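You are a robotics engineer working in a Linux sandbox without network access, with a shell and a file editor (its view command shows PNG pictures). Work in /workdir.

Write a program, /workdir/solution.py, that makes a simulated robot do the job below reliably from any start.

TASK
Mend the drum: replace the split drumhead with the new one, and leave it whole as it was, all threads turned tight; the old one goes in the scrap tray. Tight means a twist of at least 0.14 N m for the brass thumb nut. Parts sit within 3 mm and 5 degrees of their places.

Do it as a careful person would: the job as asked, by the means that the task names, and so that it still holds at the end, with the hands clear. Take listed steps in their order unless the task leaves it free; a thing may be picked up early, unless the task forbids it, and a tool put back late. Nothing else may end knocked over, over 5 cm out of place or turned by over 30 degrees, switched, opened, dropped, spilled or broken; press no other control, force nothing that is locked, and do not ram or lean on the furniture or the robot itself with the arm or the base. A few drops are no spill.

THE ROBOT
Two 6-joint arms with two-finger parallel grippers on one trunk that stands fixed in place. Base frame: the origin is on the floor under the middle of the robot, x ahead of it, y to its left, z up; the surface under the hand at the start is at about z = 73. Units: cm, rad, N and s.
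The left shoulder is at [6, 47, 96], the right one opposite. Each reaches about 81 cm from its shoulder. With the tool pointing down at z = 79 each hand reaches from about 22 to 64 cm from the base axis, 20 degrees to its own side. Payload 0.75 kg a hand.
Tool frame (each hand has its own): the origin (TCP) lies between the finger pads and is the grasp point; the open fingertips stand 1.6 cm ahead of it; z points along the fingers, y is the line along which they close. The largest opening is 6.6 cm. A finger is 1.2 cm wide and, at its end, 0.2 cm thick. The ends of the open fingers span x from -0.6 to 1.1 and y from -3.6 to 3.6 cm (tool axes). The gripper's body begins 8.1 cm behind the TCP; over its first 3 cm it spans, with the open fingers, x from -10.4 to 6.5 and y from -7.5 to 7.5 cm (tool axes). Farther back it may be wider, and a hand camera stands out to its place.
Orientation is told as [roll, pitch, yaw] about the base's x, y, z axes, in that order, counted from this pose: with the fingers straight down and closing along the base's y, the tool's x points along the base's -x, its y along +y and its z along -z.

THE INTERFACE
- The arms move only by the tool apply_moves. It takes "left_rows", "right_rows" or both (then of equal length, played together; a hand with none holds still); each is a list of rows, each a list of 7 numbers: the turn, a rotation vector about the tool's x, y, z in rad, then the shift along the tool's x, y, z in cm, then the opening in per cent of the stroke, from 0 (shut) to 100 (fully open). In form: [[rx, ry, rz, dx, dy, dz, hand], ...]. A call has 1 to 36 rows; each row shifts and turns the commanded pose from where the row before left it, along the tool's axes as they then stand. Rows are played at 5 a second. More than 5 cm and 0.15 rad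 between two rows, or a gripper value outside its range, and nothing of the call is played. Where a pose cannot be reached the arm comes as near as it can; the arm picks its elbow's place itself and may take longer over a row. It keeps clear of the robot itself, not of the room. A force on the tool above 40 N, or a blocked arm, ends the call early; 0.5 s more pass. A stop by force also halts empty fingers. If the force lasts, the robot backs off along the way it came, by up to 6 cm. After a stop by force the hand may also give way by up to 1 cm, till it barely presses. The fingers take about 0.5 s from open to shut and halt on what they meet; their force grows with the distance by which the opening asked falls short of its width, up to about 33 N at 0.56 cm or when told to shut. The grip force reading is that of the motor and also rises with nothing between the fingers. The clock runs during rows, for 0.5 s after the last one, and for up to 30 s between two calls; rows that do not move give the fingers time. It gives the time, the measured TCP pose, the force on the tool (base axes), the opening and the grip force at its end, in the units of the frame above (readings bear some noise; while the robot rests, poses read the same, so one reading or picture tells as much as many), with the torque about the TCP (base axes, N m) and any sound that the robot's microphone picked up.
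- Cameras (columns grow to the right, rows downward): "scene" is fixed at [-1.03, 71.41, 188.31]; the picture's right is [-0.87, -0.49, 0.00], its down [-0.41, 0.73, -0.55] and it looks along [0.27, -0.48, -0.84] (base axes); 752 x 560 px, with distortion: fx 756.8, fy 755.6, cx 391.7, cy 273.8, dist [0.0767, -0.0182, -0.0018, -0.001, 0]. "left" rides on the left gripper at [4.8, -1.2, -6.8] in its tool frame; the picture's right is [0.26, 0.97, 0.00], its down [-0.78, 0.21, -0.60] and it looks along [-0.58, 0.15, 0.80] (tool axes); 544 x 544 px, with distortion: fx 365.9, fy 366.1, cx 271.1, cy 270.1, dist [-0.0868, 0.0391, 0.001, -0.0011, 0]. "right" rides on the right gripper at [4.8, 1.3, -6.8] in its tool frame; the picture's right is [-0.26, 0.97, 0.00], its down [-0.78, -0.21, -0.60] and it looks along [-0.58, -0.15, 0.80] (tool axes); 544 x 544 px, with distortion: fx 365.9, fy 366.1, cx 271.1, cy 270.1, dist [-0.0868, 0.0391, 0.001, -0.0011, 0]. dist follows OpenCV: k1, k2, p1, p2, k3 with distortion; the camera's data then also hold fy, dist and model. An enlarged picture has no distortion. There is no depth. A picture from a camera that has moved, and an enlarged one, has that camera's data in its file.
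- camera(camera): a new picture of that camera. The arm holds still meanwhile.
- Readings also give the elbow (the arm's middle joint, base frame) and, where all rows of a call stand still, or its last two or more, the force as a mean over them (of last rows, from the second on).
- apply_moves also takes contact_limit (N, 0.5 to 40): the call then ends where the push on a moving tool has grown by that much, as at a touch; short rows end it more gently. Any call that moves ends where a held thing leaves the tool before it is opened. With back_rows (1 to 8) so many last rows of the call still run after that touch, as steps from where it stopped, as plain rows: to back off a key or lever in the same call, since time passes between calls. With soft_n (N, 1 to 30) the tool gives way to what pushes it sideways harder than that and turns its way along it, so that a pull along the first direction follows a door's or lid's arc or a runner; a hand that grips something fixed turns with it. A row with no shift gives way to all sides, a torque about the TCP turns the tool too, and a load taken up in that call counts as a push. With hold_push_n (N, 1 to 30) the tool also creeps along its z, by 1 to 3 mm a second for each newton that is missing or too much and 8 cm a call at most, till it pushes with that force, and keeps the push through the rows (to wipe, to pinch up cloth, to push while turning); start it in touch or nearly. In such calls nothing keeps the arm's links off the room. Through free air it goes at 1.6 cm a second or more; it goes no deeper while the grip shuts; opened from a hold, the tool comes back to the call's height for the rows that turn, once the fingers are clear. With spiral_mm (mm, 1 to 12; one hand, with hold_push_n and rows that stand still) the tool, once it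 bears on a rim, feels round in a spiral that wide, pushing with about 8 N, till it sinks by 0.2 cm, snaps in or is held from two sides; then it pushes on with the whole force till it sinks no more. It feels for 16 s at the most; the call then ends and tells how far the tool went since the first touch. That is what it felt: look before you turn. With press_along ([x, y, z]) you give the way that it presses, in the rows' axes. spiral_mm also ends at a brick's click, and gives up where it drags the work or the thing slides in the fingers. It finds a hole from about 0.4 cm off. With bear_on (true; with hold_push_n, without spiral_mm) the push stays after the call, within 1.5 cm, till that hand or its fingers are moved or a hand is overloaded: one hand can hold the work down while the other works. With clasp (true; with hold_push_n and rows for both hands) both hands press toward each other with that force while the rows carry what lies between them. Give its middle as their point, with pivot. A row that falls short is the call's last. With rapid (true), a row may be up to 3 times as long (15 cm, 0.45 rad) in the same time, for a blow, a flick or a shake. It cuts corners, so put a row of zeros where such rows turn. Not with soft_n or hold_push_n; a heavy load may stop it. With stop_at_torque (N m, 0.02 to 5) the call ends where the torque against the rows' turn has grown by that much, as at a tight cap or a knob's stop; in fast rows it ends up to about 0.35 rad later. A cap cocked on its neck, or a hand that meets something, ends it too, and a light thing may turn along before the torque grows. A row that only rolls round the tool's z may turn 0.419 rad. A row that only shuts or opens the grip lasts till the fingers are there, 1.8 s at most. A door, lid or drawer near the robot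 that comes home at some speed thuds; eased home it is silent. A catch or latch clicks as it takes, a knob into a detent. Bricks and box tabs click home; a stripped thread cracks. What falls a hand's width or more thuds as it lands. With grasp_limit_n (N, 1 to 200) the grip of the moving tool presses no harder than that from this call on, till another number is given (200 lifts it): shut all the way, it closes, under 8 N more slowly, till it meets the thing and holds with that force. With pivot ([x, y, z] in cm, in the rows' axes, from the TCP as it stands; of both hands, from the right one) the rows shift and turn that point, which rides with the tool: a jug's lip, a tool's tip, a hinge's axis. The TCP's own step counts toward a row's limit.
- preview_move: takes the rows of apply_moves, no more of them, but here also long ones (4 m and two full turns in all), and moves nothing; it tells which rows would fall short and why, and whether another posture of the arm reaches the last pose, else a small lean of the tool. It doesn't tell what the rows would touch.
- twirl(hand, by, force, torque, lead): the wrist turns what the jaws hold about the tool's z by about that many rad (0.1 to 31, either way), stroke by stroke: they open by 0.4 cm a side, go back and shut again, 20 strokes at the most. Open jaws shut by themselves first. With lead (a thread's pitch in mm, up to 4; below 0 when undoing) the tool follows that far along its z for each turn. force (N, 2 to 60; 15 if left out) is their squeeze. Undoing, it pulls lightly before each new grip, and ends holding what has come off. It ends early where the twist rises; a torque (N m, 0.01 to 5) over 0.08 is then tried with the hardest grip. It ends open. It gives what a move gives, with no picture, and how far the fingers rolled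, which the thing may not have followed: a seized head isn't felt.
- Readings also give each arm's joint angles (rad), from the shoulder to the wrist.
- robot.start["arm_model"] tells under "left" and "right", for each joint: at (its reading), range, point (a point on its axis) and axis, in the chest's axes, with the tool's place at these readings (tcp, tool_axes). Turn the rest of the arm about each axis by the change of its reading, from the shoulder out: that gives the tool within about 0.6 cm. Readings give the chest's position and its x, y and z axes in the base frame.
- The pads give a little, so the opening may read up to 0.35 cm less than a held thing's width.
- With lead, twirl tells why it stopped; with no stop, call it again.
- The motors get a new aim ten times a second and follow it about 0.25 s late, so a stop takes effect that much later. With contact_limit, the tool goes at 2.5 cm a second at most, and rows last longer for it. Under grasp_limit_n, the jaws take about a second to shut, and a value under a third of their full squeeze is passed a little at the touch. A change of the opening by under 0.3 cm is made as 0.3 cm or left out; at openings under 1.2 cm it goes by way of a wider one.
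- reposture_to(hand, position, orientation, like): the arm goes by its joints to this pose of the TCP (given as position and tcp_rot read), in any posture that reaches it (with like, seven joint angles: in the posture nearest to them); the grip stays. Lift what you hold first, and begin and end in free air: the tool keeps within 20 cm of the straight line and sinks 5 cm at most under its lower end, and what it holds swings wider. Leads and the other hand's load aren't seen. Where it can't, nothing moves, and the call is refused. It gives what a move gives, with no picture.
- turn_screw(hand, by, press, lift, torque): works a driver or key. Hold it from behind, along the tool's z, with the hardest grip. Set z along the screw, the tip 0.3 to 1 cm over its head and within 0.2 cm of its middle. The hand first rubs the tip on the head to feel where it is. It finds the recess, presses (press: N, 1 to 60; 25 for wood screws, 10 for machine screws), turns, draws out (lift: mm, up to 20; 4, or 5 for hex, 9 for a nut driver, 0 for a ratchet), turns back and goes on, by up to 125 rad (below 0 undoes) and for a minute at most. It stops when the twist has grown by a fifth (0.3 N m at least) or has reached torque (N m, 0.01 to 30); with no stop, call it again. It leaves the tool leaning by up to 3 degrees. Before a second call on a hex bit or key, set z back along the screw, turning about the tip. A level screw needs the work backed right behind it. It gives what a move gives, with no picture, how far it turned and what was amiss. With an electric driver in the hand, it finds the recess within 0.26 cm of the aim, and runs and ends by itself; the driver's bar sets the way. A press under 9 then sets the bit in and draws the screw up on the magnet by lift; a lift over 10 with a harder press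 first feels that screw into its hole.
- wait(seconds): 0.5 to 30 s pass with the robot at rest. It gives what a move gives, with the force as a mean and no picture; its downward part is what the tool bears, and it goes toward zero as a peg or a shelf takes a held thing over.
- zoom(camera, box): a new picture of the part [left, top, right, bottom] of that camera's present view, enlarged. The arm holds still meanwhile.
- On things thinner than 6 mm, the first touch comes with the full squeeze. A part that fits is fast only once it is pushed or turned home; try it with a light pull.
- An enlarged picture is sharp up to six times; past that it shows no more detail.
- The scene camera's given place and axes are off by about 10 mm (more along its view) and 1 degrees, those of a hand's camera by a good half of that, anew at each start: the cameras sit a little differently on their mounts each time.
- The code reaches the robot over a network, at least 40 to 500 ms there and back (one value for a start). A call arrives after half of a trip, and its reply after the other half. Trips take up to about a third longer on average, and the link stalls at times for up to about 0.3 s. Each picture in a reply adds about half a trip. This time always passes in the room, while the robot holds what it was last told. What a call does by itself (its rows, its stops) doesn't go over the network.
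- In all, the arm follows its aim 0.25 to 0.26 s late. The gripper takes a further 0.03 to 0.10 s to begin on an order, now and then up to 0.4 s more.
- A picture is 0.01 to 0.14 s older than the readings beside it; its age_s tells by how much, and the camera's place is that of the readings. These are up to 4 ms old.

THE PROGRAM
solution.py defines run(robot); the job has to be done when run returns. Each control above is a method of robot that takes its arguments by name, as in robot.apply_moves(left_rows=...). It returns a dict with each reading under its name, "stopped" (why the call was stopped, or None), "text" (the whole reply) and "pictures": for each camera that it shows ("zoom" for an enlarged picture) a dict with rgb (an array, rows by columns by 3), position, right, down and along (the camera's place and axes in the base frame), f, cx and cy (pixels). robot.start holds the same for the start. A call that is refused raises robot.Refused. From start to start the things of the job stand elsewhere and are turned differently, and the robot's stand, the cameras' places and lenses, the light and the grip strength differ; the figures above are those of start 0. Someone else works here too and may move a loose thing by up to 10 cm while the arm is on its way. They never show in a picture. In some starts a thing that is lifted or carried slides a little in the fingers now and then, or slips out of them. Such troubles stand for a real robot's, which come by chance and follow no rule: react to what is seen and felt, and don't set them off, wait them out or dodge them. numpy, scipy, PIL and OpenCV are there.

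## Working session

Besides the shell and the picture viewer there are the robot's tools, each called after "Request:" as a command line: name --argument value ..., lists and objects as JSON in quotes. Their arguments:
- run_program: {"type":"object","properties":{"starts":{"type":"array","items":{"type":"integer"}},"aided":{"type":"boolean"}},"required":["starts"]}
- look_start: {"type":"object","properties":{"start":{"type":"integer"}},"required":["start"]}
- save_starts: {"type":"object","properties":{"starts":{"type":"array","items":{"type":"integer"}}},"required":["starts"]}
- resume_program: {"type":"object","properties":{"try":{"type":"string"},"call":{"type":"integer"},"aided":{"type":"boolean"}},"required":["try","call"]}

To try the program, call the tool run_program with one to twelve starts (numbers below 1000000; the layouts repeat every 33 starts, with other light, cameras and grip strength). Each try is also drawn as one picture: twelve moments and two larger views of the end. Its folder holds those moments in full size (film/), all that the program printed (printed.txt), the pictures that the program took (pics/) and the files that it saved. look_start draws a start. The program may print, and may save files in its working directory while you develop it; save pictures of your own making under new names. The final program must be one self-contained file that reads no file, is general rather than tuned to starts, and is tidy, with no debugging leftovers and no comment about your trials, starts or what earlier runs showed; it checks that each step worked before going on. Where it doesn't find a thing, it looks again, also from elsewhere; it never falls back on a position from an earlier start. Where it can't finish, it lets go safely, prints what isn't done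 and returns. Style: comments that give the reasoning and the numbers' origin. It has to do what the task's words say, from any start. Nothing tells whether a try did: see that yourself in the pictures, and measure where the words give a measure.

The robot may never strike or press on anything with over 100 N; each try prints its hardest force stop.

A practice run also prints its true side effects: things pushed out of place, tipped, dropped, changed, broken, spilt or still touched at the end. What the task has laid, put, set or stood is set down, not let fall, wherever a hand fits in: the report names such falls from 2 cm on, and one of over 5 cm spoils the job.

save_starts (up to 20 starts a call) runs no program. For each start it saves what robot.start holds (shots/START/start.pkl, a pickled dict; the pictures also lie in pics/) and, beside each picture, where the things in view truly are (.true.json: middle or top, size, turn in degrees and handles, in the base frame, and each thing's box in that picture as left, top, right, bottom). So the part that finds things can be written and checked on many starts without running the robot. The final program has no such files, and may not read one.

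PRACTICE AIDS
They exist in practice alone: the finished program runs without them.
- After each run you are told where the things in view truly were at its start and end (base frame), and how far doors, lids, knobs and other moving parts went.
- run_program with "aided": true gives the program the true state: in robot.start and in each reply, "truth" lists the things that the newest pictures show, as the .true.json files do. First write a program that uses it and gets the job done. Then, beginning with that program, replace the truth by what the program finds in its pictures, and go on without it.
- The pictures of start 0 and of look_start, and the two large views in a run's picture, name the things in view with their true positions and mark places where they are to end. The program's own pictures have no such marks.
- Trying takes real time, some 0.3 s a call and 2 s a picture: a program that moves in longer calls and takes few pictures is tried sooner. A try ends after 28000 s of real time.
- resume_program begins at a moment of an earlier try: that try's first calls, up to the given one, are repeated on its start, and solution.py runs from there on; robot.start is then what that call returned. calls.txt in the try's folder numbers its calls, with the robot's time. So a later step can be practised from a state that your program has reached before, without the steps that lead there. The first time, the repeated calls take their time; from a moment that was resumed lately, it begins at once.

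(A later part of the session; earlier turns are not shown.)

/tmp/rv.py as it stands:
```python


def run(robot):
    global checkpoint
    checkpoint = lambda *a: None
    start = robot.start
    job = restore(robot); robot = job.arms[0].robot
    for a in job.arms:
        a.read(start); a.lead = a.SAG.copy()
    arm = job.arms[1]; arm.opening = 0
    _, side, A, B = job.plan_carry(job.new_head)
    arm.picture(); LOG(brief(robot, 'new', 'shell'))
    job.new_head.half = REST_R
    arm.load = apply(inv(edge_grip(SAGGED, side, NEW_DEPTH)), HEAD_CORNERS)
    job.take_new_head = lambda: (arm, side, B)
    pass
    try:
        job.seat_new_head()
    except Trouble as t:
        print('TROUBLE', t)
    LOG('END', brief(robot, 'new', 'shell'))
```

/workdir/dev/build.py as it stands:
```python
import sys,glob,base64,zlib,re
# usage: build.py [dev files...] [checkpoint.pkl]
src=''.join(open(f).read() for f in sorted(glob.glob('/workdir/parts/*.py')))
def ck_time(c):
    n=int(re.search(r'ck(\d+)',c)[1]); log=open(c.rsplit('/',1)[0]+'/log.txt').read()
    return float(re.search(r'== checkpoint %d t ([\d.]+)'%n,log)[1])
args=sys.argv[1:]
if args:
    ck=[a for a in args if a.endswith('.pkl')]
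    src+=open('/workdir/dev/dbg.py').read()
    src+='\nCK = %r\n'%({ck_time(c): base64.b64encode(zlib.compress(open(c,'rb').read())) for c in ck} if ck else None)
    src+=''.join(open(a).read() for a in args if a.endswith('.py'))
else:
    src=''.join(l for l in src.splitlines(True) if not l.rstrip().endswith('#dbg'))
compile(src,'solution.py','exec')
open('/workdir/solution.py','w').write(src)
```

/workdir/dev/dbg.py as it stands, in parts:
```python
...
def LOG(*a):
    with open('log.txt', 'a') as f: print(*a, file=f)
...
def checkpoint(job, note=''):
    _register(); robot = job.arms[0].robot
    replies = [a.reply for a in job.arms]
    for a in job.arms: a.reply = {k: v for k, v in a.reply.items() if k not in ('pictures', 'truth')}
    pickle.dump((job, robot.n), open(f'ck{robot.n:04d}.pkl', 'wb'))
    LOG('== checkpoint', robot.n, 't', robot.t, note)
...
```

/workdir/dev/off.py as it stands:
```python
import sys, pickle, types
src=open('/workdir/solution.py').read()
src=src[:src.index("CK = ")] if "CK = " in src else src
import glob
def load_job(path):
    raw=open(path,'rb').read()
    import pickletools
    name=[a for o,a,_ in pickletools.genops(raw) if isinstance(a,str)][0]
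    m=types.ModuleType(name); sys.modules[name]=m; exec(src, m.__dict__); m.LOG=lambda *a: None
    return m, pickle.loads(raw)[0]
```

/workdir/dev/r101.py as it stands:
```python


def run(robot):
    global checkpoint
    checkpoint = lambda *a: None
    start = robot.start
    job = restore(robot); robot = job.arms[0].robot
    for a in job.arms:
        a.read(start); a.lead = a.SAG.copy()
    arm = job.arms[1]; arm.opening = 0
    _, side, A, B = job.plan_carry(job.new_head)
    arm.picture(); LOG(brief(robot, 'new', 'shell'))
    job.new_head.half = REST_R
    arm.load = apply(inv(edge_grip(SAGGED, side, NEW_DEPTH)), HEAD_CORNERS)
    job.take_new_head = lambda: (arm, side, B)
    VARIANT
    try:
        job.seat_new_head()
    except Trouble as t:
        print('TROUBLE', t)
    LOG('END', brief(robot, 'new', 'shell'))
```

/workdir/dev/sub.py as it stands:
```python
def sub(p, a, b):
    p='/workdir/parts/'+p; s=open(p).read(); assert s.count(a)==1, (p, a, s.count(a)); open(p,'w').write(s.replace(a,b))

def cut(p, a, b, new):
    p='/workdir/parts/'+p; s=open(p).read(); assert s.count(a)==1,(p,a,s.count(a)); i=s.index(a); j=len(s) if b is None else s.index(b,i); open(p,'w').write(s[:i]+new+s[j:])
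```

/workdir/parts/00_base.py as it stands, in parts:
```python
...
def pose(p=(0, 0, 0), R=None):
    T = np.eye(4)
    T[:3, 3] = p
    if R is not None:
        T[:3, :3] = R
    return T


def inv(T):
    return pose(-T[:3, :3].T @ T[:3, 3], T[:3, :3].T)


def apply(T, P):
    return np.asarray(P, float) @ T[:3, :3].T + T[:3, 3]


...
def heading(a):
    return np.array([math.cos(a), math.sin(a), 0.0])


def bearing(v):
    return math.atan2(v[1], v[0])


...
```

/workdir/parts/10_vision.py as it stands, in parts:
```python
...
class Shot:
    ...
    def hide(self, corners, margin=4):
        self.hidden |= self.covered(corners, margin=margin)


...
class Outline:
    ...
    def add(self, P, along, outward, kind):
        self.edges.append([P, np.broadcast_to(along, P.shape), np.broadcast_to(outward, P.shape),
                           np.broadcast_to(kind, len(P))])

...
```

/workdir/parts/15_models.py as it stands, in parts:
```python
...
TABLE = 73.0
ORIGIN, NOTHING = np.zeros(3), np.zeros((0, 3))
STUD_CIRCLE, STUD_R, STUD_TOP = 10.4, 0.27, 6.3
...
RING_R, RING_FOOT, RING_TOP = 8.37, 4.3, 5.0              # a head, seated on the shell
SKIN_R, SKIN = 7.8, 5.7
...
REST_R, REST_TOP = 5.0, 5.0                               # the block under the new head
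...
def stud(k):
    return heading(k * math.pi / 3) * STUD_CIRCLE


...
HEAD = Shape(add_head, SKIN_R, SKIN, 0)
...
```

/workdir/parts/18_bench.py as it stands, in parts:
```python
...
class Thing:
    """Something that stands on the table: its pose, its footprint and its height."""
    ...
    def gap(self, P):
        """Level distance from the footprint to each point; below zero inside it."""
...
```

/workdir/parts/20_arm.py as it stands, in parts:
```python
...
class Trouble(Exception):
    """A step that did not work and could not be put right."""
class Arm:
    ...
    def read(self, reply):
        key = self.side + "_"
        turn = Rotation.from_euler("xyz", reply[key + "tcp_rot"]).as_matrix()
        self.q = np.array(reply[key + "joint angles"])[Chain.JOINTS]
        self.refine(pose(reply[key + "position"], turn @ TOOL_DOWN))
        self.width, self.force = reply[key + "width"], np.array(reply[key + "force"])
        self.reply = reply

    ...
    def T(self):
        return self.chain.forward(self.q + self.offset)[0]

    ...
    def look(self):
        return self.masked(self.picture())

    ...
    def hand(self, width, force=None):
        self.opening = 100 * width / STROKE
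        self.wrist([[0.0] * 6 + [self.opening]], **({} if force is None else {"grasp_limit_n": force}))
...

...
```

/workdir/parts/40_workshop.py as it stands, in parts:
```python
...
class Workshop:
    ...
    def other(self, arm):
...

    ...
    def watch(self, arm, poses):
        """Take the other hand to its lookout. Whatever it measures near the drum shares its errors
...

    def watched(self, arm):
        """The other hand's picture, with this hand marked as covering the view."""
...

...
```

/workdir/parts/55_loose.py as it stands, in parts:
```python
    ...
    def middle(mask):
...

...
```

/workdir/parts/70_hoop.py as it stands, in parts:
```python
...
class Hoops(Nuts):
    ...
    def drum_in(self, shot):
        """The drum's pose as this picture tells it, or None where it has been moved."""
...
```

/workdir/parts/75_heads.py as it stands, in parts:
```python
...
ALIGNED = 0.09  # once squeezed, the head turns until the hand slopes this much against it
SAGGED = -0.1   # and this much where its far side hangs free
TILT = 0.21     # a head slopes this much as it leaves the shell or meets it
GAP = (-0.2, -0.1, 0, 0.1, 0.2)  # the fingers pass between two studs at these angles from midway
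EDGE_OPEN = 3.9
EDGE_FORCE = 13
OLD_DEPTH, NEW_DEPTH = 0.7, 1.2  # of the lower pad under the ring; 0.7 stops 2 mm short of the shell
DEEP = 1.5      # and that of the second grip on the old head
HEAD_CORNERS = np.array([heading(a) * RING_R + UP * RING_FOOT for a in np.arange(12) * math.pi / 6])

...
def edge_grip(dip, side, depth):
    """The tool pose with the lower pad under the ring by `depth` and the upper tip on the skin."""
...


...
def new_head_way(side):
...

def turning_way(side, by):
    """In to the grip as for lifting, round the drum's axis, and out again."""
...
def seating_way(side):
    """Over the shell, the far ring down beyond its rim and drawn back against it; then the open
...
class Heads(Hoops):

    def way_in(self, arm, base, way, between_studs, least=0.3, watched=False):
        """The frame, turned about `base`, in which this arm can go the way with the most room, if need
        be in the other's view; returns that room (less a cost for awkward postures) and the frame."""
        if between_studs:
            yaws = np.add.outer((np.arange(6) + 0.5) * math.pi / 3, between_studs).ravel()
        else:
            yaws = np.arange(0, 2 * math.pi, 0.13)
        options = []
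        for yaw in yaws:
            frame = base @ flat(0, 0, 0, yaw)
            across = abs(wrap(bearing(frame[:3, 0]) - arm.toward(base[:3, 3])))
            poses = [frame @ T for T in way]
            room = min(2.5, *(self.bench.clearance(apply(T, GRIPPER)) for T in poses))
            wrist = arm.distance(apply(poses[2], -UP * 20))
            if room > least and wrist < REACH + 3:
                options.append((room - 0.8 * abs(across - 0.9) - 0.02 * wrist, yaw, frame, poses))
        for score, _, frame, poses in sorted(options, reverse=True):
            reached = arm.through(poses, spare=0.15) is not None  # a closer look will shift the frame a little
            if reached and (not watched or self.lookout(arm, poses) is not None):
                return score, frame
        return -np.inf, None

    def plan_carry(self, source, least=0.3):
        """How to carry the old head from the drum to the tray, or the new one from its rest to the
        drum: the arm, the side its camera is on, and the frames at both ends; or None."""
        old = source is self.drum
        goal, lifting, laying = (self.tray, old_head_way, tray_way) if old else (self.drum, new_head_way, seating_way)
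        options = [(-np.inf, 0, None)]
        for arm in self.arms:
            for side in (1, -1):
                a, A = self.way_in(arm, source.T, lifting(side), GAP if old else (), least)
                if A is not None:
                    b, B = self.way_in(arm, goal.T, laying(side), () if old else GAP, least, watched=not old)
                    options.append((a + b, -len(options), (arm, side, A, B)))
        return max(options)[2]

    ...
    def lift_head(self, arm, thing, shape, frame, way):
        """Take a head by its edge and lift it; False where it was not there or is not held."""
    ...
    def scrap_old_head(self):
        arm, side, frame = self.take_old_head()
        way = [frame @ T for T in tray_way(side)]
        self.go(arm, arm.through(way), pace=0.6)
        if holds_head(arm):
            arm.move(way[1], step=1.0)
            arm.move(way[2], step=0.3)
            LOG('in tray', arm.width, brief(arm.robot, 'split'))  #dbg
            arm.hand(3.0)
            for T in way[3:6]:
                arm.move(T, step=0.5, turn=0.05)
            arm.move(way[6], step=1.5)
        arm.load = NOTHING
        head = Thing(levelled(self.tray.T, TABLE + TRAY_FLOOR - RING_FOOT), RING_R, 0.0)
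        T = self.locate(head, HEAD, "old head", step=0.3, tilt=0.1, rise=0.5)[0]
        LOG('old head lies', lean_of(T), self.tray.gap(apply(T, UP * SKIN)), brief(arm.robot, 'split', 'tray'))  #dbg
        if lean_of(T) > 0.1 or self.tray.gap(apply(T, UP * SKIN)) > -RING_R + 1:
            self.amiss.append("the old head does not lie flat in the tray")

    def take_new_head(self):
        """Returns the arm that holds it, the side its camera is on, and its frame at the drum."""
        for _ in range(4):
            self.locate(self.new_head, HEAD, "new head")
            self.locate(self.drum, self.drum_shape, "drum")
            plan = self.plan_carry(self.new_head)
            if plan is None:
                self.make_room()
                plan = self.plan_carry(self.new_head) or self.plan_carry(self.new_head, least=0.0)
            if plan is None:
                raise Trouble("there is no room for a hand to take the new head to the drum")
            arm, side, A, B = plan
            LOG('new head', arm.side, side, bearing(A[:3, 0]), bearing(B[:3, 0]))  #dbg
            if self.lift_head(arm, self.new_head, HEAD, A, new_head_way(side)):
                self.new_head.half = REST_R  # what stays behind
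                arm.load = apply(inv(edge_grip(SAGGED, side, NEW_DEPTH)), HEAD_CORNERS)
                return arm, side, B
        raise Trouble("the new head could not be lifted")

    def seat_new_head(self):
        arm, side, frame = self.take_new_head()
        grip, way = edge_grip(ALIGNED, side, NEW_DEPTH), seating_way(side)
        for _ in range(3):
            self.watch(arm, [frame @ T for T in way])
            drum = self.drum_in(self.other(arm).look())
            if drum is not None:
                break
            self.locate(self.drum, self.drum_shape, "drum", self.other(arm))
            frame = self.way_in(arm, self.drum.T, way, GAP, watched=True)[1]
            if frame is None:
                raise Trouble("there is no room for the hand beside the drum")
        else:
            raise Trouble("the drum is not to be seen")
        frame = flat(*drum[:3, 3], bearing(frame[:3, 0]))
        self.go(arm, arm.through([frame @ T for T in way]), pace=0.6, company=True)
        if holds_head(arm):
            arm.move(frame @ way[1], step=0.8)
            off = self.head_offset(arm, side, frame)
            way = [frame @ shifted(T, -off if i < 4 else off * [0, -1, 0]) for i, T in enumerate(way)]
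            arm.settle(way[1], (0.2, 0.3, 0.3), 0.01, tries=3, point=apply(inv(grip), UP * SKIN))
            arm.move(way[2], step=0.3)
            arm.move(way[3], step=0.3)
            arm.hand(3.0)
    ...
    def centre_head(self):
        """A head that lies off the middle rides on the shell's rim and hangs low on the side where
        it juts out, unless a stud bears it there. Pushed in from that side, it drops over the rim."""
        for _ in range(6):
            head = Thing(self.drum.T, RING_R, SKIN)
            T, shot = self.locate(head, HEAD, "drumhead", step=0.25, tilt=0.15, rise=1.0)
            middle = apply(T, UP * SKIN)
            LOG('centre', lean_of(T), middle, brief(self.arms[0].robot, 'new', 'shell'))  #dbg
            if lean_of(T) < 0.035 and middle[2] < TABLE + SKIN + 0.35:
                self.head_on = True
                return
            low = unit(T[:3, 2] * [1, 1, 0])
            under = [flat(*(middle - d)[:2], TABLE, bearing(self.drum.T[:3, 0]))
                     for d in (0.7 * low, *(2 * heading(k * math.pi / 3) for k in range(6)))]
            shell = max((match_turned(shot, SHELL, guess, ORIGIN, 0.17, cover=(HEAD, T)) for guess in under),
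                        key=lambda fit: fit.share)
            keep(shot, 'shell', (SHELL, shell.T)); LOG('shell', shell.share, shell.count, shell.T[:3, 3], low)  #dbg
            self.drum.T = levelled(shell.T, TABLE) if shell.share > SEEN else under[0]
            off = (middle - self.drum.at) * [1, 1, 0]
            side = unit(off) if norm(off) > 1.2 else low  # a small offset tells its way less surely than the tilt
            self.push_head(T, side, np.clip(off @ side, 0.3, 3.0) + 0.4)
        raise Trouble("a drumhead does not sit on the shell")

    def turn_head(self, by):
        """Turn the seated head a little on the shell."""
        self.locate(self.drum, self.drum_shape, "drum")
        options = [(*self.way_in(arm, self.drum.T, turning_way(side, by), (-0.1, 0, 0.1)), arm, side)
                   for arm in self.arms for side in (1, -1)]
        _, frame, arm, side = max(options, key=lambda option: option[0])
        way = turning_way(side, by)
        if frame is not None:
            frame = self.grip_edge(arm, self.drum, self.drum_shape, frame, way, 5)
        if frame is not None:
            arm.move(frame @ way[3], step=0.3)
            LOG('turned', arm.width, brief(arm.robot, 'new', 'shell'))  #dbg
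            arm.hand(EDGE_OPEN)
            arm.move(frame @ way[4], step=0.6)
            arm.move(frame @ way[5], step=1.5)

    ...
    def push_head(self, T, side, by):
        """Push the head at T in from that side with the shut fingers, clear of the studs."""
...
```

Request:
resume_program --try "069_start101" --call 572 --aided true

```text
start 101: the program ran to its end; ended at 1117 s after 19 calls; force stops 0; side effects: none; picture: runs/074_start101/film.png
truly, at the start (base frame, cm): blue drum shell middle [46.2, -15.1, 76.2], turned -116.0 degrees; drum hoop middle [46.2, -15.1, 79.0], turned -116.0 degrees; new drumhead middle [37.1, -44.5, 77.5], turned -104.0 degrees; brass thumb nut middle [47.0, -25.4, 79.5], turned -116.0 degrees; brass thumb nut middle [55.6, -19.6, 79.5], turned -116.0 degrees; brass thumb nut middle [54.8, -9.2, 79.5], turned -116.0 degrees; brass thumb nut middle [45.4, -4.7, 79.5], turned -116.0 degrees; brass thumb nut middle [36.8, -10.5, 79.5], turned -116.0 degrees; brass thumb nut middle [37.6, -20.9, 79.5], turned -116.0 degrees; split drumhead middle [46.2, -15.1, 78.0], turned -116.0 degrees; drum scrap top [41.3, 24.8, 73.4], turned -88.0 degrees; scrap tray middle [41.3, 24.8, 74.4], turned -88.0 degrees; drum leaflet middle [76.5, -10.3, 86.3], turned -96.0 degrees
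truly, at the end (base frame, cm): blue drum shell middle [38.2, -18.3, 76.2], turned -130.0 degrees; drum hoop middle [53.3, -59.8, 73.9], turned 171.0 degrees; new drumhead middle [38.2, -18.3, 78.0], turned -83.0 degrees; brass thumb nut middle [32.6, -70.7, 74.2], turned 129.0 degrees; brass thumb nut middle [32.3, -60.7, 74.2], turned 145.0 degrees; brass thumb nut middle [37.1, -57.7, 74.2], turned 150.0 degrees; brass thumb nut middle [39.1, -63.4, 74.2], turned 144.0 degrees; brass thumb nut middle [38.6, -69.6, 74.2], turned 104.0 degrees; brass thumb nut middle [34.5, -65.7, 74.2], turned 137.0 degrees; split drumhead middle [41.5, 24.0, 74.1], turned -132.0 degrees; drum scrap top [41.3, 24.8, 73.4], turned -88.0 degrees; round wooden rest middle [37.1, -44.5, 75.5], turned -104.0 degrees; scrap tray middle [41.3, 24.8, 74.4], turned -88.0 degrees
```

```bash
cd /workdir; cat > /tmp/inj.sh <<'EOF'
python3 - "$1" <<'PY'
import sys
s=open('/workdir/dev/r101.py').read().replace('VARIANT','''ho = job.head_offset
    job.head_offset = lambda *a: ho(*a) + np.array(%s)''' % sys.argv[1])
open('/tmp/rv.py','w').write(s)
PY
cd /workdir; python3 dev/build.py /tmp/rv.py runs/069_start101/ck0572.pkl
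EOF
bash /tmp/inj.sh "[2.8, 0.3, 0]"
```

```text
(no output)
```

Request:
resume_program --try "069_start101" --call 572 --aided true

```text
start 101: the program ran to its end; ended at 1223 s after 59 calls; force stops 0; side effects: none; picture: runs/075_start101/film.png
truly, at the start (base frame, cm): blue drum shell middle [46.2, -15.1, 76.2], turned -116.0 degrees; drum hoop middle [46.2, -15.1, 79.0], turned -116.0 degrees; new drumhead middle [37.1, -44.5, 77.5], turned -104.0 degrees; brass thumb nut middle [47.0, -25.4, 79.5], turned -116.0 degrees; brass thumb nut middle [55.6, -19.6, 79.5], turned -116.0 degrees; brass thumb nut middle [54.8, -9.2, 79.5], turned -116.0 degrees; brass thumb nut middle [45.4, -4.7, 79.5], turned -116.0 degrees; brass thumb nut middle [36.8, -10.5, 79.5], turned -116.0 degrees; brass thumb nut middle [37.6, -20.9, 79.5], turned -116.0 degrees; split drumhead middle [46.2, -15.1, 78.0], turned -116.0 degrees; drum scrap top [41.3, 24.8, 73.4], turned -88.0 degrees; scrap tray middle [41.3, 24.8, 74.4], turned -88.0 degrees; drum leaflet middle [76.5, -10.3, 86.3], turned -96.0 degrees
truly, at the end (base frame, cm): blue drum shell middle [28.1, -10.0, 76.2], turned -132.0 degrees; drum hoop middle [53.3, -59.8, 73.9], turned 171.0 degrees; new drumhead middle [29.9, -12.5, 79.1], turned -85.0 degrees; brass thumb nut middle [32.6, -70.7, 74.2], turned 129.0 degrees; brass thumb nut middle [32.3, -60.7, 74.2], turned 145.0 degrees; brass thumb nut middle [37.1, -57.7, 74.2], turned 150.0 degrees; brass thumb nut middle [39.1, -63.4, 74.2], turned 144.0 degrees; brass thumb nut middle [38.6, -69.6, 74.2], turned 104.0 degrees; brass thumb nut middle [34.5, -65.7, 74.2], turned 137.0 degrees; split drumhead middle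 [41.5, 24.0, 74.1], turned -132.0 degrees; drum scrap top [41.3, 24.8, 73.4], turned -88.0 degrees; round wooden rest middle [37.1, -44.5, 75.5], turned -104.0 degrees; drum leaflet middle [76.5, -10.3, 86.3], turned -96.0 degrees; scrap tray middle [41.3, 24.8, 74.4], turned -88.0 degrees
TROUBLE a drumhead does not sit on the shell
```

```bash
cd /workdir; cut -c1-200 runs/075_start101/log.txt | grep -v "^go\|settled"; python3 -c "
import cv2,glob,numpy as np
fs=sorted(glob.glob('runs/075_start101/*shell.jpg'))
ims=[cv2.resize(cv2.imread(f),(544,544)) for f in fs]
cv2.imwrite('/tmp/a.png',np.hstack([ims[0],ims[3]]))"
```

```text
 drumhead [36.9, -43.9, 82.6] y-105.0 t19 ; rum shell [38.0, -18.1, 76.2] y-131.0 t0
drum in 0.91 [ 0.225 -1.095 -0.133 -0.     0.002 -0.037]
[1] head seen 0.9661016949152542 118 [-1.406  0.276 -1.     0.02   0.133 -0.   ]  drumhead [37.8, -17.6, 83.8] y-85.0 t12 ; rum shell [38.0, -18.1, 76.2] y-131.0 t0
[2] locate drumhead 0.97 144 [ 0.785 -4.198  1.567 -0.04   0.031  0.   ]
centre 0.05086581501180733 [ 39.9   -20.876  80.259]  drumhead [39.8, -20.7, 79.6] y-83.0 t3 ; rum shell [38.0, -18.1, 76.2] y-131.0 t0
[3] shell 0.8928571428571429 84 [ 38.149 -18.259  73.085] [0.301 0.954 0.   ]
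push right 0.0 3.4 [ 0.692 -0.013 -0.025  0.002  0.002  0.01 ]  drumhead [40.1, -18.3, 79.1] y-93.0 t2 ; rum shell [37.3, -16.9, 76.2] y-130.0 t0
[4] locate drumhead 0.97 162 [ 1.674 -0.724  1.062  0.024  0.026 -0.   ]
centre 0.03539234875250487 [ 40.148 -18.509  79.758]  drumhead [40.1, -18.3, 79.1] y-93.0 t2 ; rum shell [37.3, -16.9, 76.2] y-130.0 t0
[5] shell 0.9518072289156626 83 [ 37.401 -17.063  73.106] [ 0.906 -0.424  0.   ]
push right 0.0 3.4 [0.464 0.129 0.088 0.003 0.001 0.013]  drumhead [36.7, -18.3, 79.1] y-84.0 t2 ; rum shell [34.9, -15.7, 76.2] y-131.0 t0
[6] locate drumhead 0.97 180 [-1.167 -0.934  1.074  0.036  0.012 -0.   ]
centre 0.03779556843357051 [ 36.742 -18.5    79.77 ]  drumhead [36.7, -18.3, 79.1] y-84.0 t2 ; rum shell [34.9, -15.7, 76.2] y-131.0 t0
[7] shell 0.8941176470588236 85 [ 34.992 -15.939  73.048] [ 0.618 -0.786  0.   ]
push right 0.0 3.4 [ 0.557  0.    -0.02   0.008  0.001  0.014]  drumhead [36.4, -15.1, 79.1] y-94.0 t2 ; rum shell [33.7, -13.7, 76.2] y-130.0 t0
[8] locate drumhead 0.93 163 [ 1.545  0.23   1.073  0.025  0.024 -0.   ]
centre 0.03496016052920177 [ 36.562 -15.324  79.77 ]  drumhead [36.4, -15.1, 79.1] y-94.0 t2 ; rum shell [33.7, -13.7, 76.2] y-130.0 t0
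[9] shell 0.9130434782608695 69 [ 33.817 -13.849  73.056] [ 0.888 -0.46   0.   ]
push right 0.0 3.4 [ 0.604  0.26   0.132 -0.006  0.003  0.007]  drumhead [33.2, -15.3, 79.1] y-85.0 t2 ; rum shell [31.4, -12.7, 76.2] y-132.0 t0
[10] locate drumhead 0.95 180 [-1.141 -1.131  1.099  0.038  0.015  0.   ]
centre 0.04060896977999482 [ 33.264 -15.469  79.795]  drumhead [33.1, -15.3, 79.1] y-86.0 t2 ; rum shell [31.4, -12.7, 76.2] y-132.0 t0
[11] shell 0.8783783783783784 74 [ 31.52  -12.849  73.033] [ 0.651 -0.759  0.   ]
push right 0.0 3.4 [ 0.801 -0.235 -0.108  0.     0.003  0.011]  drumhead [33.1, -12.4, 79.4] y-94.0 t4 ; rum shell [30.3, -11.0, 76.2] y-131.0 t0
[12] locate drumhead 0.95 164 [ 1.533 -0.064  1.091  0.026  0.024 -0.   ]
centre 0.03556599448385234 [ 33.176 -12.553  79.788]  drumhead [33.0, -12.4, 79.1] y-95.0 t2 ; rum shell [30.3, -11.0, 76.2] y-131.0 t0
[13] shell 0.8805970149253731 67 [ 30.422 -11.033  73.094] [ 0.862 -0.507  0.   ]
push right 0.0 3.4 [ 0.644  0.146  0.196 -0.002  0.009  0.004]  drumhead [29.9, -12.5, 79.1] y-85.0 t2 ; rum shell [28.1, -10.0, 76.2] y-132.0 t0
END  drumhead [29.9, -12.5, 79.1] y-85.0 t2 ; rum shell [28.1, -10.0, 76.2] y-132.0 t0
```

View /tmp/a.png

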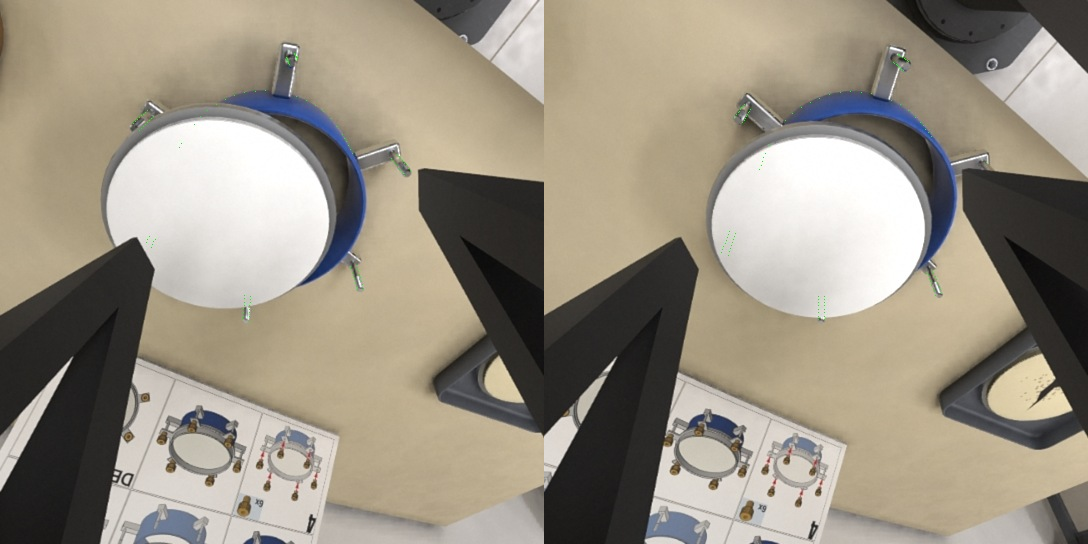

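```bash
cd /workdir; cat > /tmp/e5.py <<'EOF'
exec(open('/workdir/dev/sub.py').read())
f='75_heads.py'
sub(f,'''GAP = (-0.2, -0.1, 0, 0.1, 0.2)  # the fingers pass between two studs at these angles from midway
''','')
sub(f,'''HEAD_CORNERS = ''','''ALL_ROUND = np.arange(0, 2 * math.pi, 0.13)
# The ways in that pass between two studs (drum's frame), and those that do so with room to spare.
GAPS, MID_GAPS = (np.add.outer((np.arange(6) + 0.5) * math.pi / 3, 0.1 * np.arange(-n, n + 1)).ravel() for n in (2, 1))
HEAD_CORNERS = ''')
sub(f,'''    def way_in(self, arm, base, way, between_studs, least=0.3, watched=False):
        """The frame, turned about `base`, in which this arm can go the way with the most room, if need
        be in the other's view; returns that room (less a cost for awkward postures) and the frame."""
        if between_studs:
            yaws = np.add.outer((np.arange(6) + 0.5) * math.pi / 3, between_studs).ravel()
        else:
            yaws = np.arange(0, 2 * math.pi, 0.13)
''','''    def way_in(self, arm, base, way, yaws, least=0.3, watched=False):
        """The frame, turned about `base` by one of the yaws, in which this arm can go the way with the most
        room, if need be in the other's view; returns that room (less a cost for awkwardness) and the frame."""
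''')
sub(f,'''    def plan_carry(self, source, least=0.3):
        """How to carry the old head from the drum to the tray, or the new one from its rest to the
''','''    def plan_carry(self, source, least=0.3, yaws=ALL_ROUND):
        """How to carry the old head from the drum to the tray, or a head from elsewhere to the
''')
sub(f,'GAP if old else (), least)','GAPS if old else yaws, least)')
sub(f,'() if old else GAP, least, watched','ALL_ROUND if old else GAPS, least, watched')
sub(f,'turning_way(side, by), (-0.1, 0, 0.1))','turning_way(side, by), MID_GAPS)')
sub(f,'''                self.new_head.half = REST_R  # what stays behind
                arm.load = apply(inv(edge_grip(SAGGED, side, NEW_DEPTH)), HEAD_CORNERS)
''','''                self.new_head.half = REST_R  # what stays behind
''')
sub(f,'''    def seat_new_head(self):
        arm, side, frame = self.take_new_head()
        grip, way = edge_grip(ALIGNED, side, NEW_DEPTH), seating_way(side)
        for _ in range(3):
            self.watch(arm, [frame @ T for T in way])
            drum = self.drum_in(self.other(arm).look())
''','''    def seat_new_head(self):
        self.lay_head(*self.take_new_head())
        checkpoint(self, 'head laid')  #dbg
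        self.centre_head()

    def lay_head(self, arm, side, frame):
        """Lay the held head on the shell, under the eye of the free hand."""
        grip, way = edge_grip(ALIGNED, side, NEW_DEPTH), seating_way(side)
        self.head_on, arm.load = False, apply(inv(edge_grip(SAGGED, side, NEW_DEPTH)), HEAD_CORNERS)
        for _ in range(3):
            self.watch(arm, [frame @ T for T in way])
            shot = self.watched(arm)
            shot.hide(apply(arm.T @ inv(grip), HEAD_CORNERS))
            shot.hide(apply(arm.T, arm.load))
            drum = self.drum_in(shot)
''')
sub(f,'self.drum.T, way, GAP, watched=True)','self.drum.T, way, GAPS, watched=True)')
sub(f,'''        arm.load = NOTHING
        checkpoint(self, 'head laid')  #dbg
        self.centre_head()
''','''        arm.load = NOTHING
''')
sub(f,'''        it juts out, unless a stud bears it there. Pushed in from that side, it drops over the rim."""''',
'''        it juts out. Pushed in from there, it drops over the rim. One that has come to lie on a stud
        would drag the drum along, so it is laid anew."""''')
sub(f,'''            self.push_head(T, side, np.clip(off @ side, 0.3, 3.0) + 0.4)
        raise Trouble("a drumhead does not sit on the shell")
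''','''            studs = apply(self.drum.T, [stud(k) for k in range(6)])
            on_stud = head.gap(studs).min() < STUD_R and middle[2] > TABLE + STUD_TOP + 0.3
            if not (on_stud and self.relay_head(T, side)):
                self.push_head(T, side, np.clip(off @ side, 0.3, 3.0) + 0.4)
        raise Trouble("a drumhead does not sit on the shell")

    def relay_head(self, T, jutting):
        """Take the head at T by the side that juts out and lay it on the shell again; False where
        no hand has a way in there."""
        yaws = [yaw for yaw in MID_GAPS if self.drum.T[:3, :3] @ heading(yaw) @ jutting < -0.5]
        plan = self.plan_carry(Thing(pose(T[:3, 3], self.drum.T[:3, :3]), RING_R, SKIN), 0.0, yaws)
        LOG('relay', plan and (plan[0].side, plan[1], bearing(plan[2][:3, 0]), bearing(plan[3][:3, 0])))  #dbg
        if plan is not None:
            arm, side, A, B = plan
            if self.lift_head(arm, Thing(T, RING_R, SKIN), HEAD, A, new_head_way(side)):
                self.lay_head(arm, side, B)
        return plan is not None
''')
EOF
python3 /tmp/e5.py; sed -n '/def hide/,/def /p' parts/10_vision.py; python3 - <<'EOF'
s=open('/workdir/dev/r101.py').read().replace('VARIANT','''ho = job.head_offset; errs = [ERR]
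    job.head_offset = lambda *a: ho(*a) + np.array(errs.pop() if errs else [0, 0, 0])''')
open('/workdir/dev/r101i.py','w').write(s)
EOF
echo 'cd /workdir; sed "s/ERR/$1/" dev/r101i.py > /tmp/rv.py; python3 dev/build.py /tmp/rv.py runs/069_start101/ck0572.pkl' > /tmp/inj.sh; bash /tmp/inj.sh "[2.8, 0.3, 0]"
```

```text
    def hide(self, corners, margin=4):
        self.hidden |= self.covered(corners, margin=margin)


# What an edge has on its inner side; it decides which change across the edge counts.
ANY, BRASS, BLUE, DARK, LIGHT = range(5)


class Outline:
    """The edges of a thing as seen from `eye`, and the solids that may cover them."""

    def __init__(self, eye):
```

Request:
resume_program --try "069_start101" --call 572 --aided true

```text
start 101: the program ran to its end; ended at 1179 s after 51 calls; force stops 0; side effects: none; picture: runs/076_start101/film.png
truly, at the start (base frame, cm): blue drum shell middle [46.2, -15.1, 76.2], turned -116.0 degrees; drum hoop middle [46.2, -15.1, 79.0], turned -116.0 degrees; new drumhead middle [37.1, -44.5, 77.5], turned -104.0 degrees; brass thumb nut middle [47.0, -25.4, 79.5], turned -116.0 degrees; brass thumb nut middle [55.6, -19.6, 79.5], turned -116.0 degrees; brass thumb nut middle [54.8, -9.2, 79.5], turned -116.0 degrees; brass thumb nut middle [45.4, -4.7, 79.5], turned -116.0 degrees; brass thumb nut middle [36.8, -10.5, 79.5], turned -116.0 degrees; brass thumb nut middle [37.6, -20.9, 79.5], turned -116.0 degrees; split drumhead middle [46.2, -15.1, 78.0], turned -116.0 degrees; drum scrap top [41.3, 24.8, 73.4], turned -88.0 degrees; scrap tray middle [41.3, 24.8, 74.4], turned -88.0 degrees; drum leaflet middle [76.5, -10.3, 86.3], turned -96.0 degrees
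truly, at the end (base frame, cm): blue drum shell middle [38.1, -18.5, 76.2], turned -131.0 degrees; drum hoop middle [53.3, -59.8, 73.9], turned 171.0 degrees; new drumhead middle [38.1, -18.3, 78.0], turned -82.0 degrees; brass thumb nut middle [32.6, -70.7, 74.2], turned 129.0 degrees; brass thumb nut middle [32.3, -60.7, 74.2], turned 145.0 degrees; brass thumb nut middle [37.1, -57.7, 74.2], turned 150.0 degrees; brass thumb nut middle [39.1, -63.4, 74.2], turned 144.0 degrees; brass thumb nut middle [38.6, -69.6, 74.2], turned 104.0 degrees; brass thumb nut middle [34.5, -65.7, 74.2], turned 137.0 degrees; split drumhead middle [41.5, 24.0, 74.1], turned -132.0 degrees; drum scrap top [41.3, 24.8, 73.4], turned -88.0 degrees; round wooden rest middle [37.1, -44.5, 75.5], turned -104.0 degrees; scrap tray middle [41.3, 24.8, 74.4], turned -88.0 degrees
```

```bash
cd /workdir; cut -c1-200 runs/076_start101/log.txt | grep -v "^go\|settled"; bash /tmp/inj.sh "[3.4, -1.4, 0]"
```

```text
 drumhead [36.9, -43.9, 82.6] y-105.0 t19 ; rum shell [38.0, -18.1, 76.2] y-131.0 t0
drum in 0.92 [ 0.205 -1.121 -0.134  0.     0.001 -0.037]
[1] head seen 0.9747899159663865 119 [-1.44   0.339 -1.018  0.021  0.135 -0.002]  drumhead [37.8, -17.7, 83.8] y-85.0 t12 ; rum shell [38.0, -18.1, 76.2] y-131.0 t0
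[2] locate drumhead 0.95 148 [ 1.043 -3.848  1.046  0.029  0.009 -0.   ]
centre 0.03054941932527609 [ 40.038 -20.872  79.744]  drumhead [39.9, -20.6, 79.1] y-83.0 t2 ; rum shell [38.0, -18.1, 76.2] y-131.0 t0
[3] shell 0.9069767441860465 86 [ 38.165 -18.239  73.042] [ 0.613 -0.79   0.   ]
relay ('right', -1, 1.8911965670037179, 1.8911965670037179)
[4] close 0.97 175 [ 0.012  0.228  0.023  0.016 -0.003  0.   ]
edge 2.43 [ 0.149 -0.169 -0.107 -0.001  0.01   0.001]  drumhead [40.0, -20.5, 79.1] y-82.0 t2 ;  drumhead [41.5, 24.0, 74.1] y-132.0 t0 ; rum shell [38.0, -18.1, 76.2] y-131.0 t0
raised 1.41 [ 0.379 -0.28   0.064 -0.003  0.001 -0.015]  drumhead [39.9, -20.1, 80.4] y-82.0 t10 ;  drumhead [41.5, 24.0, 74.1] y-132.0 t0 ; rum shell [38.0, -18.1, 76.2] y-131.0 t0
[5] lifted 1.26  drumhead [39.5, -19.7, 84.1] y-83.0 t17 ;  drumhead [41.5, 24.0, 74.1] y-132.0 t0 ; rum shell [38.0, -18.1, 76.2] y-131.0 t0 ; oden rest [37.1, -44.5, 75.5] y-104.0 t0
drum in 0.89 [ 0.043 -0.107 -0.071  0.002  0.001 -0.047]
[6] head seen 0.9483568075117371 213 [-0.97   0.298 -0.668  0.023  0.089 -0.   ]  drumhead [37.9, -17.2, 84.2] y-82.0 t9 ; rum shell [38.0, -18.1, 76.2] y-131.0 t0
[7] locate drumhead 0.91 180 [-0.049 -0.347 -0.052 -0.001  0.001  0.   ]
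centre 0.0013325404982741278 [ 38.23  -18.576  78.648]  drumhead [38.1, -18.3, 78.0] y-82.0 t0 ; rum shell [38.1, -18.5, 76.2] y-131.0 t0
END  drumhead [38.1, -18.3, 78.0] y-82.0 t0 ; rum shell [38.1, -18.5, 76.2] y-131.0 t0
```

Request:
resume_program --try "069_start101" --call 572 --aided true

```text
start 101: the program ran to its end; ended at 1197 s after 59 calls; force stops 0; side effects: none; picture: runs/077_start101/film.png
truly, at the start (base frame, cm): blue drum shell middle [46.2, -15.1, 76.2], turned -116.0 degrees; drum hoop middle [46.2, -15.1, 79.0], turned -116.0 degrees; new drumhead middle [37.1, -44.5, 77.5], turned -104.0 degrees; brass thumb nut middle [47.0, -25.4, 79.5], turned -116.0 degrees; brass thumb nut middle [55.6, -19.6, 79.5], turned -116.0 degrees; brass thumb nut middle [54.8, -9.2, 79.5], turned -116.0 degrees; brass thumb nut middle [45.4, -4.7, 79.5], turned -116.0 degrees; brass thumb nut middle [36.8, -10.5, 79.5], turned -116.0 degrees; brass thumb nut middle [37.6, -20.9, 79.5], turned -116.0 degrees; split drumhead middle [46.2, -15.1, 78.0], turned -116.0 degrees; drum scrap top [41.3, 24.8, 73.4], turned -88.0 degrees; scrap tray middle [41.3, 24.8, 74.4], turned -88.0 degrees; drum leaflet middle [76.5, -10.3, 86.3], turned -96.0 degrees
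truly, at the end (base frame, cm): blue drum shell middle [38.1, -18.3, 76.2], turned -131.0 degrees; drum hoop middle [53.3, -59.8, 73.9], turned 171.0 degrees; new drumhead middle [38.1, -18.3, 78.0], turned -91.0 degrees; brass thumb nut middle [32.6, -70.7, 74.2], turned 129.0 degrees; brass thumb nut middle [32.3, -60.7, 74.2], turned 145.0 degrees; brass thumb nut middle [37.1, -57.7, 74.2], turned 150.0 degrees; brass thumb nut middle [39.1, -63.4, 74.2], turned 144.0 degrees; brass thumb nut middle [38.6, -69.6, 74.2], turned 104.0 degrees; brass thumb nut middle [34.5, -65.7, 74.2], turned 137.0 degrees; split drumhead middle [41.5, 24.0, 74.1], turned -132.0 degrees; drum scrap top [41.3, 24.8, 73.4], turned -88.0 degrees; round wooden rest middle [37.1, -44.5, 75.5], turned -104.0 degrees; scrap tray middle [41.3, 24.8, 74.4], turned -88.0 degrees
```

```bash
cd /workdir && ls && ls runs | tail -15 && wc -l parts/*.py && cat /tmp/inj.sh && cat /tmp/m4.py
```

```text
dev
parts
pics
runs
shots
solution.py
start0
069_start104
069_start105
069_start106
069_start107
069_start108
069_start109
069_start110
069_start111
071_start101
072_start101
073_start101
074_start101
075_start101
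076_start101
077_start101
   143 parts/00_base.py
   247 parts/10_vision.py
   164 parts/15_models.py
   108 parts/17_find.py
    72 parts/18_bench.py
   262 parts/20_arm.py
    66 parts/30_calib.py
   234 parts/40_workshop.py
   135 parts/50_shift.py
   288 parts/55_loose.py
   186 parts/60_nuts.py
   214 parts/70_hoop.py
   392 parts/75_heads.py
   225 parts/80_tighten.py
    67 parts/90_run.py
  2803 total
cd /workdir; sed "s/ERR/$1/" dev/r101i.py > /tmp/rv.py; python3 dev/build.py /tmp/rv.py runs/069_start101/ck0572.pkl
exec(open('/workdir/dev/off.py').read())
import numpy as np, time, re, os
from multiprocessing import Pool
def one(d):
    log=open(d+'/log.txt').read()
    c=re.findall(r'checkpoint (\d+) t \S+ STEP take the nuts off',log)
    if not c: return None
    try:
        m,job=load_job(f'{d}/ck{int(c[0]):04d}.pkl')
    except Exception as e:
        return d+' '+repr(e)[:60]
    job.locate=lambda *a,**k: None
    moves=[]; start=job.drum.at.copy()
    def shift(goal): moves.append(m.untwist(m.inv(job.drum.T)@goal)[[0,1,5]].round(2).tolist()); job.drum.T=goal
    job.shift_drum=shift
    t=time.time(); job.make_room(); t=time.time()-t
    hp=next(((a.side,s,job.hoop_place(a,g,[s])[:2,3].round(0).tolist()) for a,g in job.hoop_grips(job.drum.T) for s in (2,1,.5) if job.hoop_place(a,g,[s]) is not None),None)
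    old=re.findall(r'make room (\[.*\]|None)',log)
    lay=re.findall(r'laid \S+ \[ *(\S+) +(\S+)',log)
    return f"{d[5:]} L{int(d.split('start')[1])%33} {start[:2].round(0)} {moves} {t:.0f}s {hp} {bool(job.plan_carry(job.drum))} {bool(job.plan_carry(job.new_head))} | was {len(old)} {[round(float(x)) for x in lay[0]] if lay else None}"
ds=sorted(glob.glob('runs/06[2-7]_start*'))
with Pool(4) as p:
    for r in p.imap(one,ds):
        if r: print(r)
```

```bash
cd /workdir && cp -r parts /tmp/parts_bak10 && python3 dev/build.py dev/none.py && timeout 560 python3 /tmp/m4.py 2>&1 | cut -c1-170
```

```text
063_start57 L24 [41.  2.] [[0.0, 0.0, -0.25]] 3s ('left', 2, [59.0, 63.0]) True True | was 2 [59, 63]
063_start58 L25 [38. -4.] [] 1s ('right', 2, [55.0, -59.0]) True True | was 0 [55, -59]
063_start59 L26 [ 42. -23.] [] 2s ('right', 2, [63.0, -64.0]) True True | was 1 [63, -64]
063_start60 L27 [ 35. -14.] [] 1s ('right', 2, [53.0, -57.0]) True True | was 0 [54, -57]
063_start61 L28 [45. -4.] [] 1s ('right', 2, [57.0, -55.0]) True True | was 0 [57, -55]
063_start62 L29 [39. -4.] [] 1s ('right', 2, [53.0, -58.0]) True True | was 0 [53, -58]
063_start63 L30 [ 39. -20.] [] 2s ('right', 2, [59.0, -60.0]) True True | was 1 [59, -60]
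063_start64 L31 [42. -5.] [] 1s ('right', 2, [55.0, -59.0]) True True | was 0 [55, -59]
063_start65 L32 [46. -3.] [[0.0, 0.0, -0.25]] 4s ('right', 2, [60.0, -58.0]) True True | was 1 [61, -58]
063_start66 L0 [43. -2.] [] 1s ('right', 2, [51.0, -56.0]) True True | was 0 [51, -56]
063_start67 L1 [40. -7.] [] 1s ('right', 2, [55.0, -58.0]) True True | was 1 [55, -58]
063_start68 L2 [ 39. -25.] [[0.0, 0.0, -0.25]] 4s ('right', 2, [55.0, -58.0]) True True | was 1 [55, -58]
064_start63 L30 [ 41. -21.] [[0.0, 0.0, -0.25]] 4s ('right', 2, [60.0, -59.0]) True True | was 2 [60, -59]
064_start69 L3 [ 43. -11.] [] 1s ('right', 2, [54.0, -55.0]) True True | was 0 [54, -55]
064_start70 L4 [ 36. -13.] [[0.0, 0.0, 0.25]] 5s ('right', 2, [56.0, -55.0]) True True | was 1 [56, -55]
064_start71 L5 [41.  0.] [] 1s ('left', 2, [54.0, 59.0]) True True | was 0 [54, 59]
064_start72 L6 [ 37. -15.] [] 1s ('right', 2, [55.0, -59.0]) True True | was 0 [55, -59]
064_start73 L7 [ 35. -16.] [] 1s ('right', 2, [56.0, -63.0]) True True | was 0 [56, -63]
064_start74 L8 [ 37. -19.] [] 1s ('right', 2, [54.0, -63.0]) True True | was 0 [54, -63]
064_start75 L9 [40. -5.] [] 1s ('right', 2, [52.0, -59.0]) True True | was 0 [52, -59]
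064_start76 L10 [ 43. -21.] [] 2s ('right', 2, [54.0, -58.0]) True True | was 0 [54, -58]
064_start77 L11 [44. -1.] [[0.0, 0.0, -0.25]] 4s ('right', 2, [57.0, -59.0]) True True | was 1 [57, -59]
064_start78 L12 [42. -2.] [] 1s ('right', 2, [53.0, -59.0]) True True | was 0 [53, -59]
064_start79 L13 [ 38. -16.] [[0.0, 0.0, -0.5]] 7s ('right', 2, [55.0, -59.0]) True True | was 1 [55, -59]
065_start80 L14 [41.  4.] [[2.29, 1.4, 0.0]] 7s ('left', 2, [53.0, 63.0]) True True | was 1 [53, 63]
065_start81 L15 [ 41. -20.] [] 2s ('right', 2, [57.0, -65.0]) True True | was 0 [57, -65]
065_start82 L16 [44.  4.] [] 1s ('left', 2, [53.0, 56.0]) True True | was 0 [53, 56]
065_start83 L17 [40. -6.] [[-0.87, 3.39, 0.0]] 6s ('right', 2, [53.0, -58.0]) True True | was 4 [53, -58]
065_start84 L18 [ 36. -14.] [] 1s ('right', 2, [55.0, -59.0]) True True | was 0 [55, -59]
065_start85 L19 [43. -1.] [] 1s ('right', 2, [50.0, -58.0]) True True | was 0 [50, -58]
065_start86 L20 [41.  1.] [[0.0, 0.0, -0.25]] 4s ('left', 2, [52.0, 59.0]) True True | was 1 [52, 59]
065_start88 L22 [39. -7.] [[-0.87, 0.89, 0.35]] 12s ('right', 2, [59.0, -59.0]) True True | was 1 [59, -59]
065_start89 L23 [39. -3.] [] 1s ('right', 2, [52.0, -57.0]) True True | was 0 [52, -57]
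065_start90 L24 [45.  5.] [] 1s ('left', 2, [60.0, 59.0]) True True | was 0 [60, 59]
065_start91 L25 [37. -3.] [] 1s ('right', 2, [54.0, -60.0]) True True | was 0 [54, -60]
067_start73 L7 [ 37. -14.] [[0.0, 0.0, -0.25]] 3s ('right', 2, [54.0, -59.0]) True True | was 1 [54, -59]
067_start78 L12 [43. -1.] [] 1s ('right', 2, [57.0, -60.0]) True True | was 0 [57, -60]
067_start86 L20 [40.  1.] [[0.0, 0.0, -0.25]] 5s ('left', 2, [48.0, 60.0]) True True | was 2 [48, 60]
067_start87 L21 [39. -2.] [] 1s ('right', 2, [48.0, -59.0]) True True | was 0 [48, -59]
067_start92 L26 [ 43. -27.] [[-0.31, 21.76, 0.0]] 25s ('right', 2, [58.0, -29.0]) True True | was 1 None
067_start93 L27 [ 33. -16.] [] 1s ('right', 2, [54.0, -56.0]) True True | was 0 [54, -56]
067_start94 L28 [44. -3.] [] 1s ('right', 2, [57.0, -57.0]) True True | was 0 [57, -57]
067_start95 L29 [38. -4.] [[0.0, 0.0, 0.25]] 4s ('right', 2, [53.0, -56.0]) True True | was 1 [53, -56]
067_start96 L30 [ 39. -21.] [[1.66, 2.05, 0.0]] 6s ('right', 2, [59.0, -60.0]) True True | was 1 [59, -60]
067_start97 L31 [40. -7.] [] 1s ('right', 2, [55.0, -58.0]) True True | was 0 [55, -58]
067_start98 L32 [43. -6.] [] 1s ('right', 2, [59.0, -58.0]) True True | was 0 [59, -58]
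067_start99 L0 [45. -2.] [] 1s ('right', 2, [53.0, -59.0]) True True | was 0 [53, -59]
```

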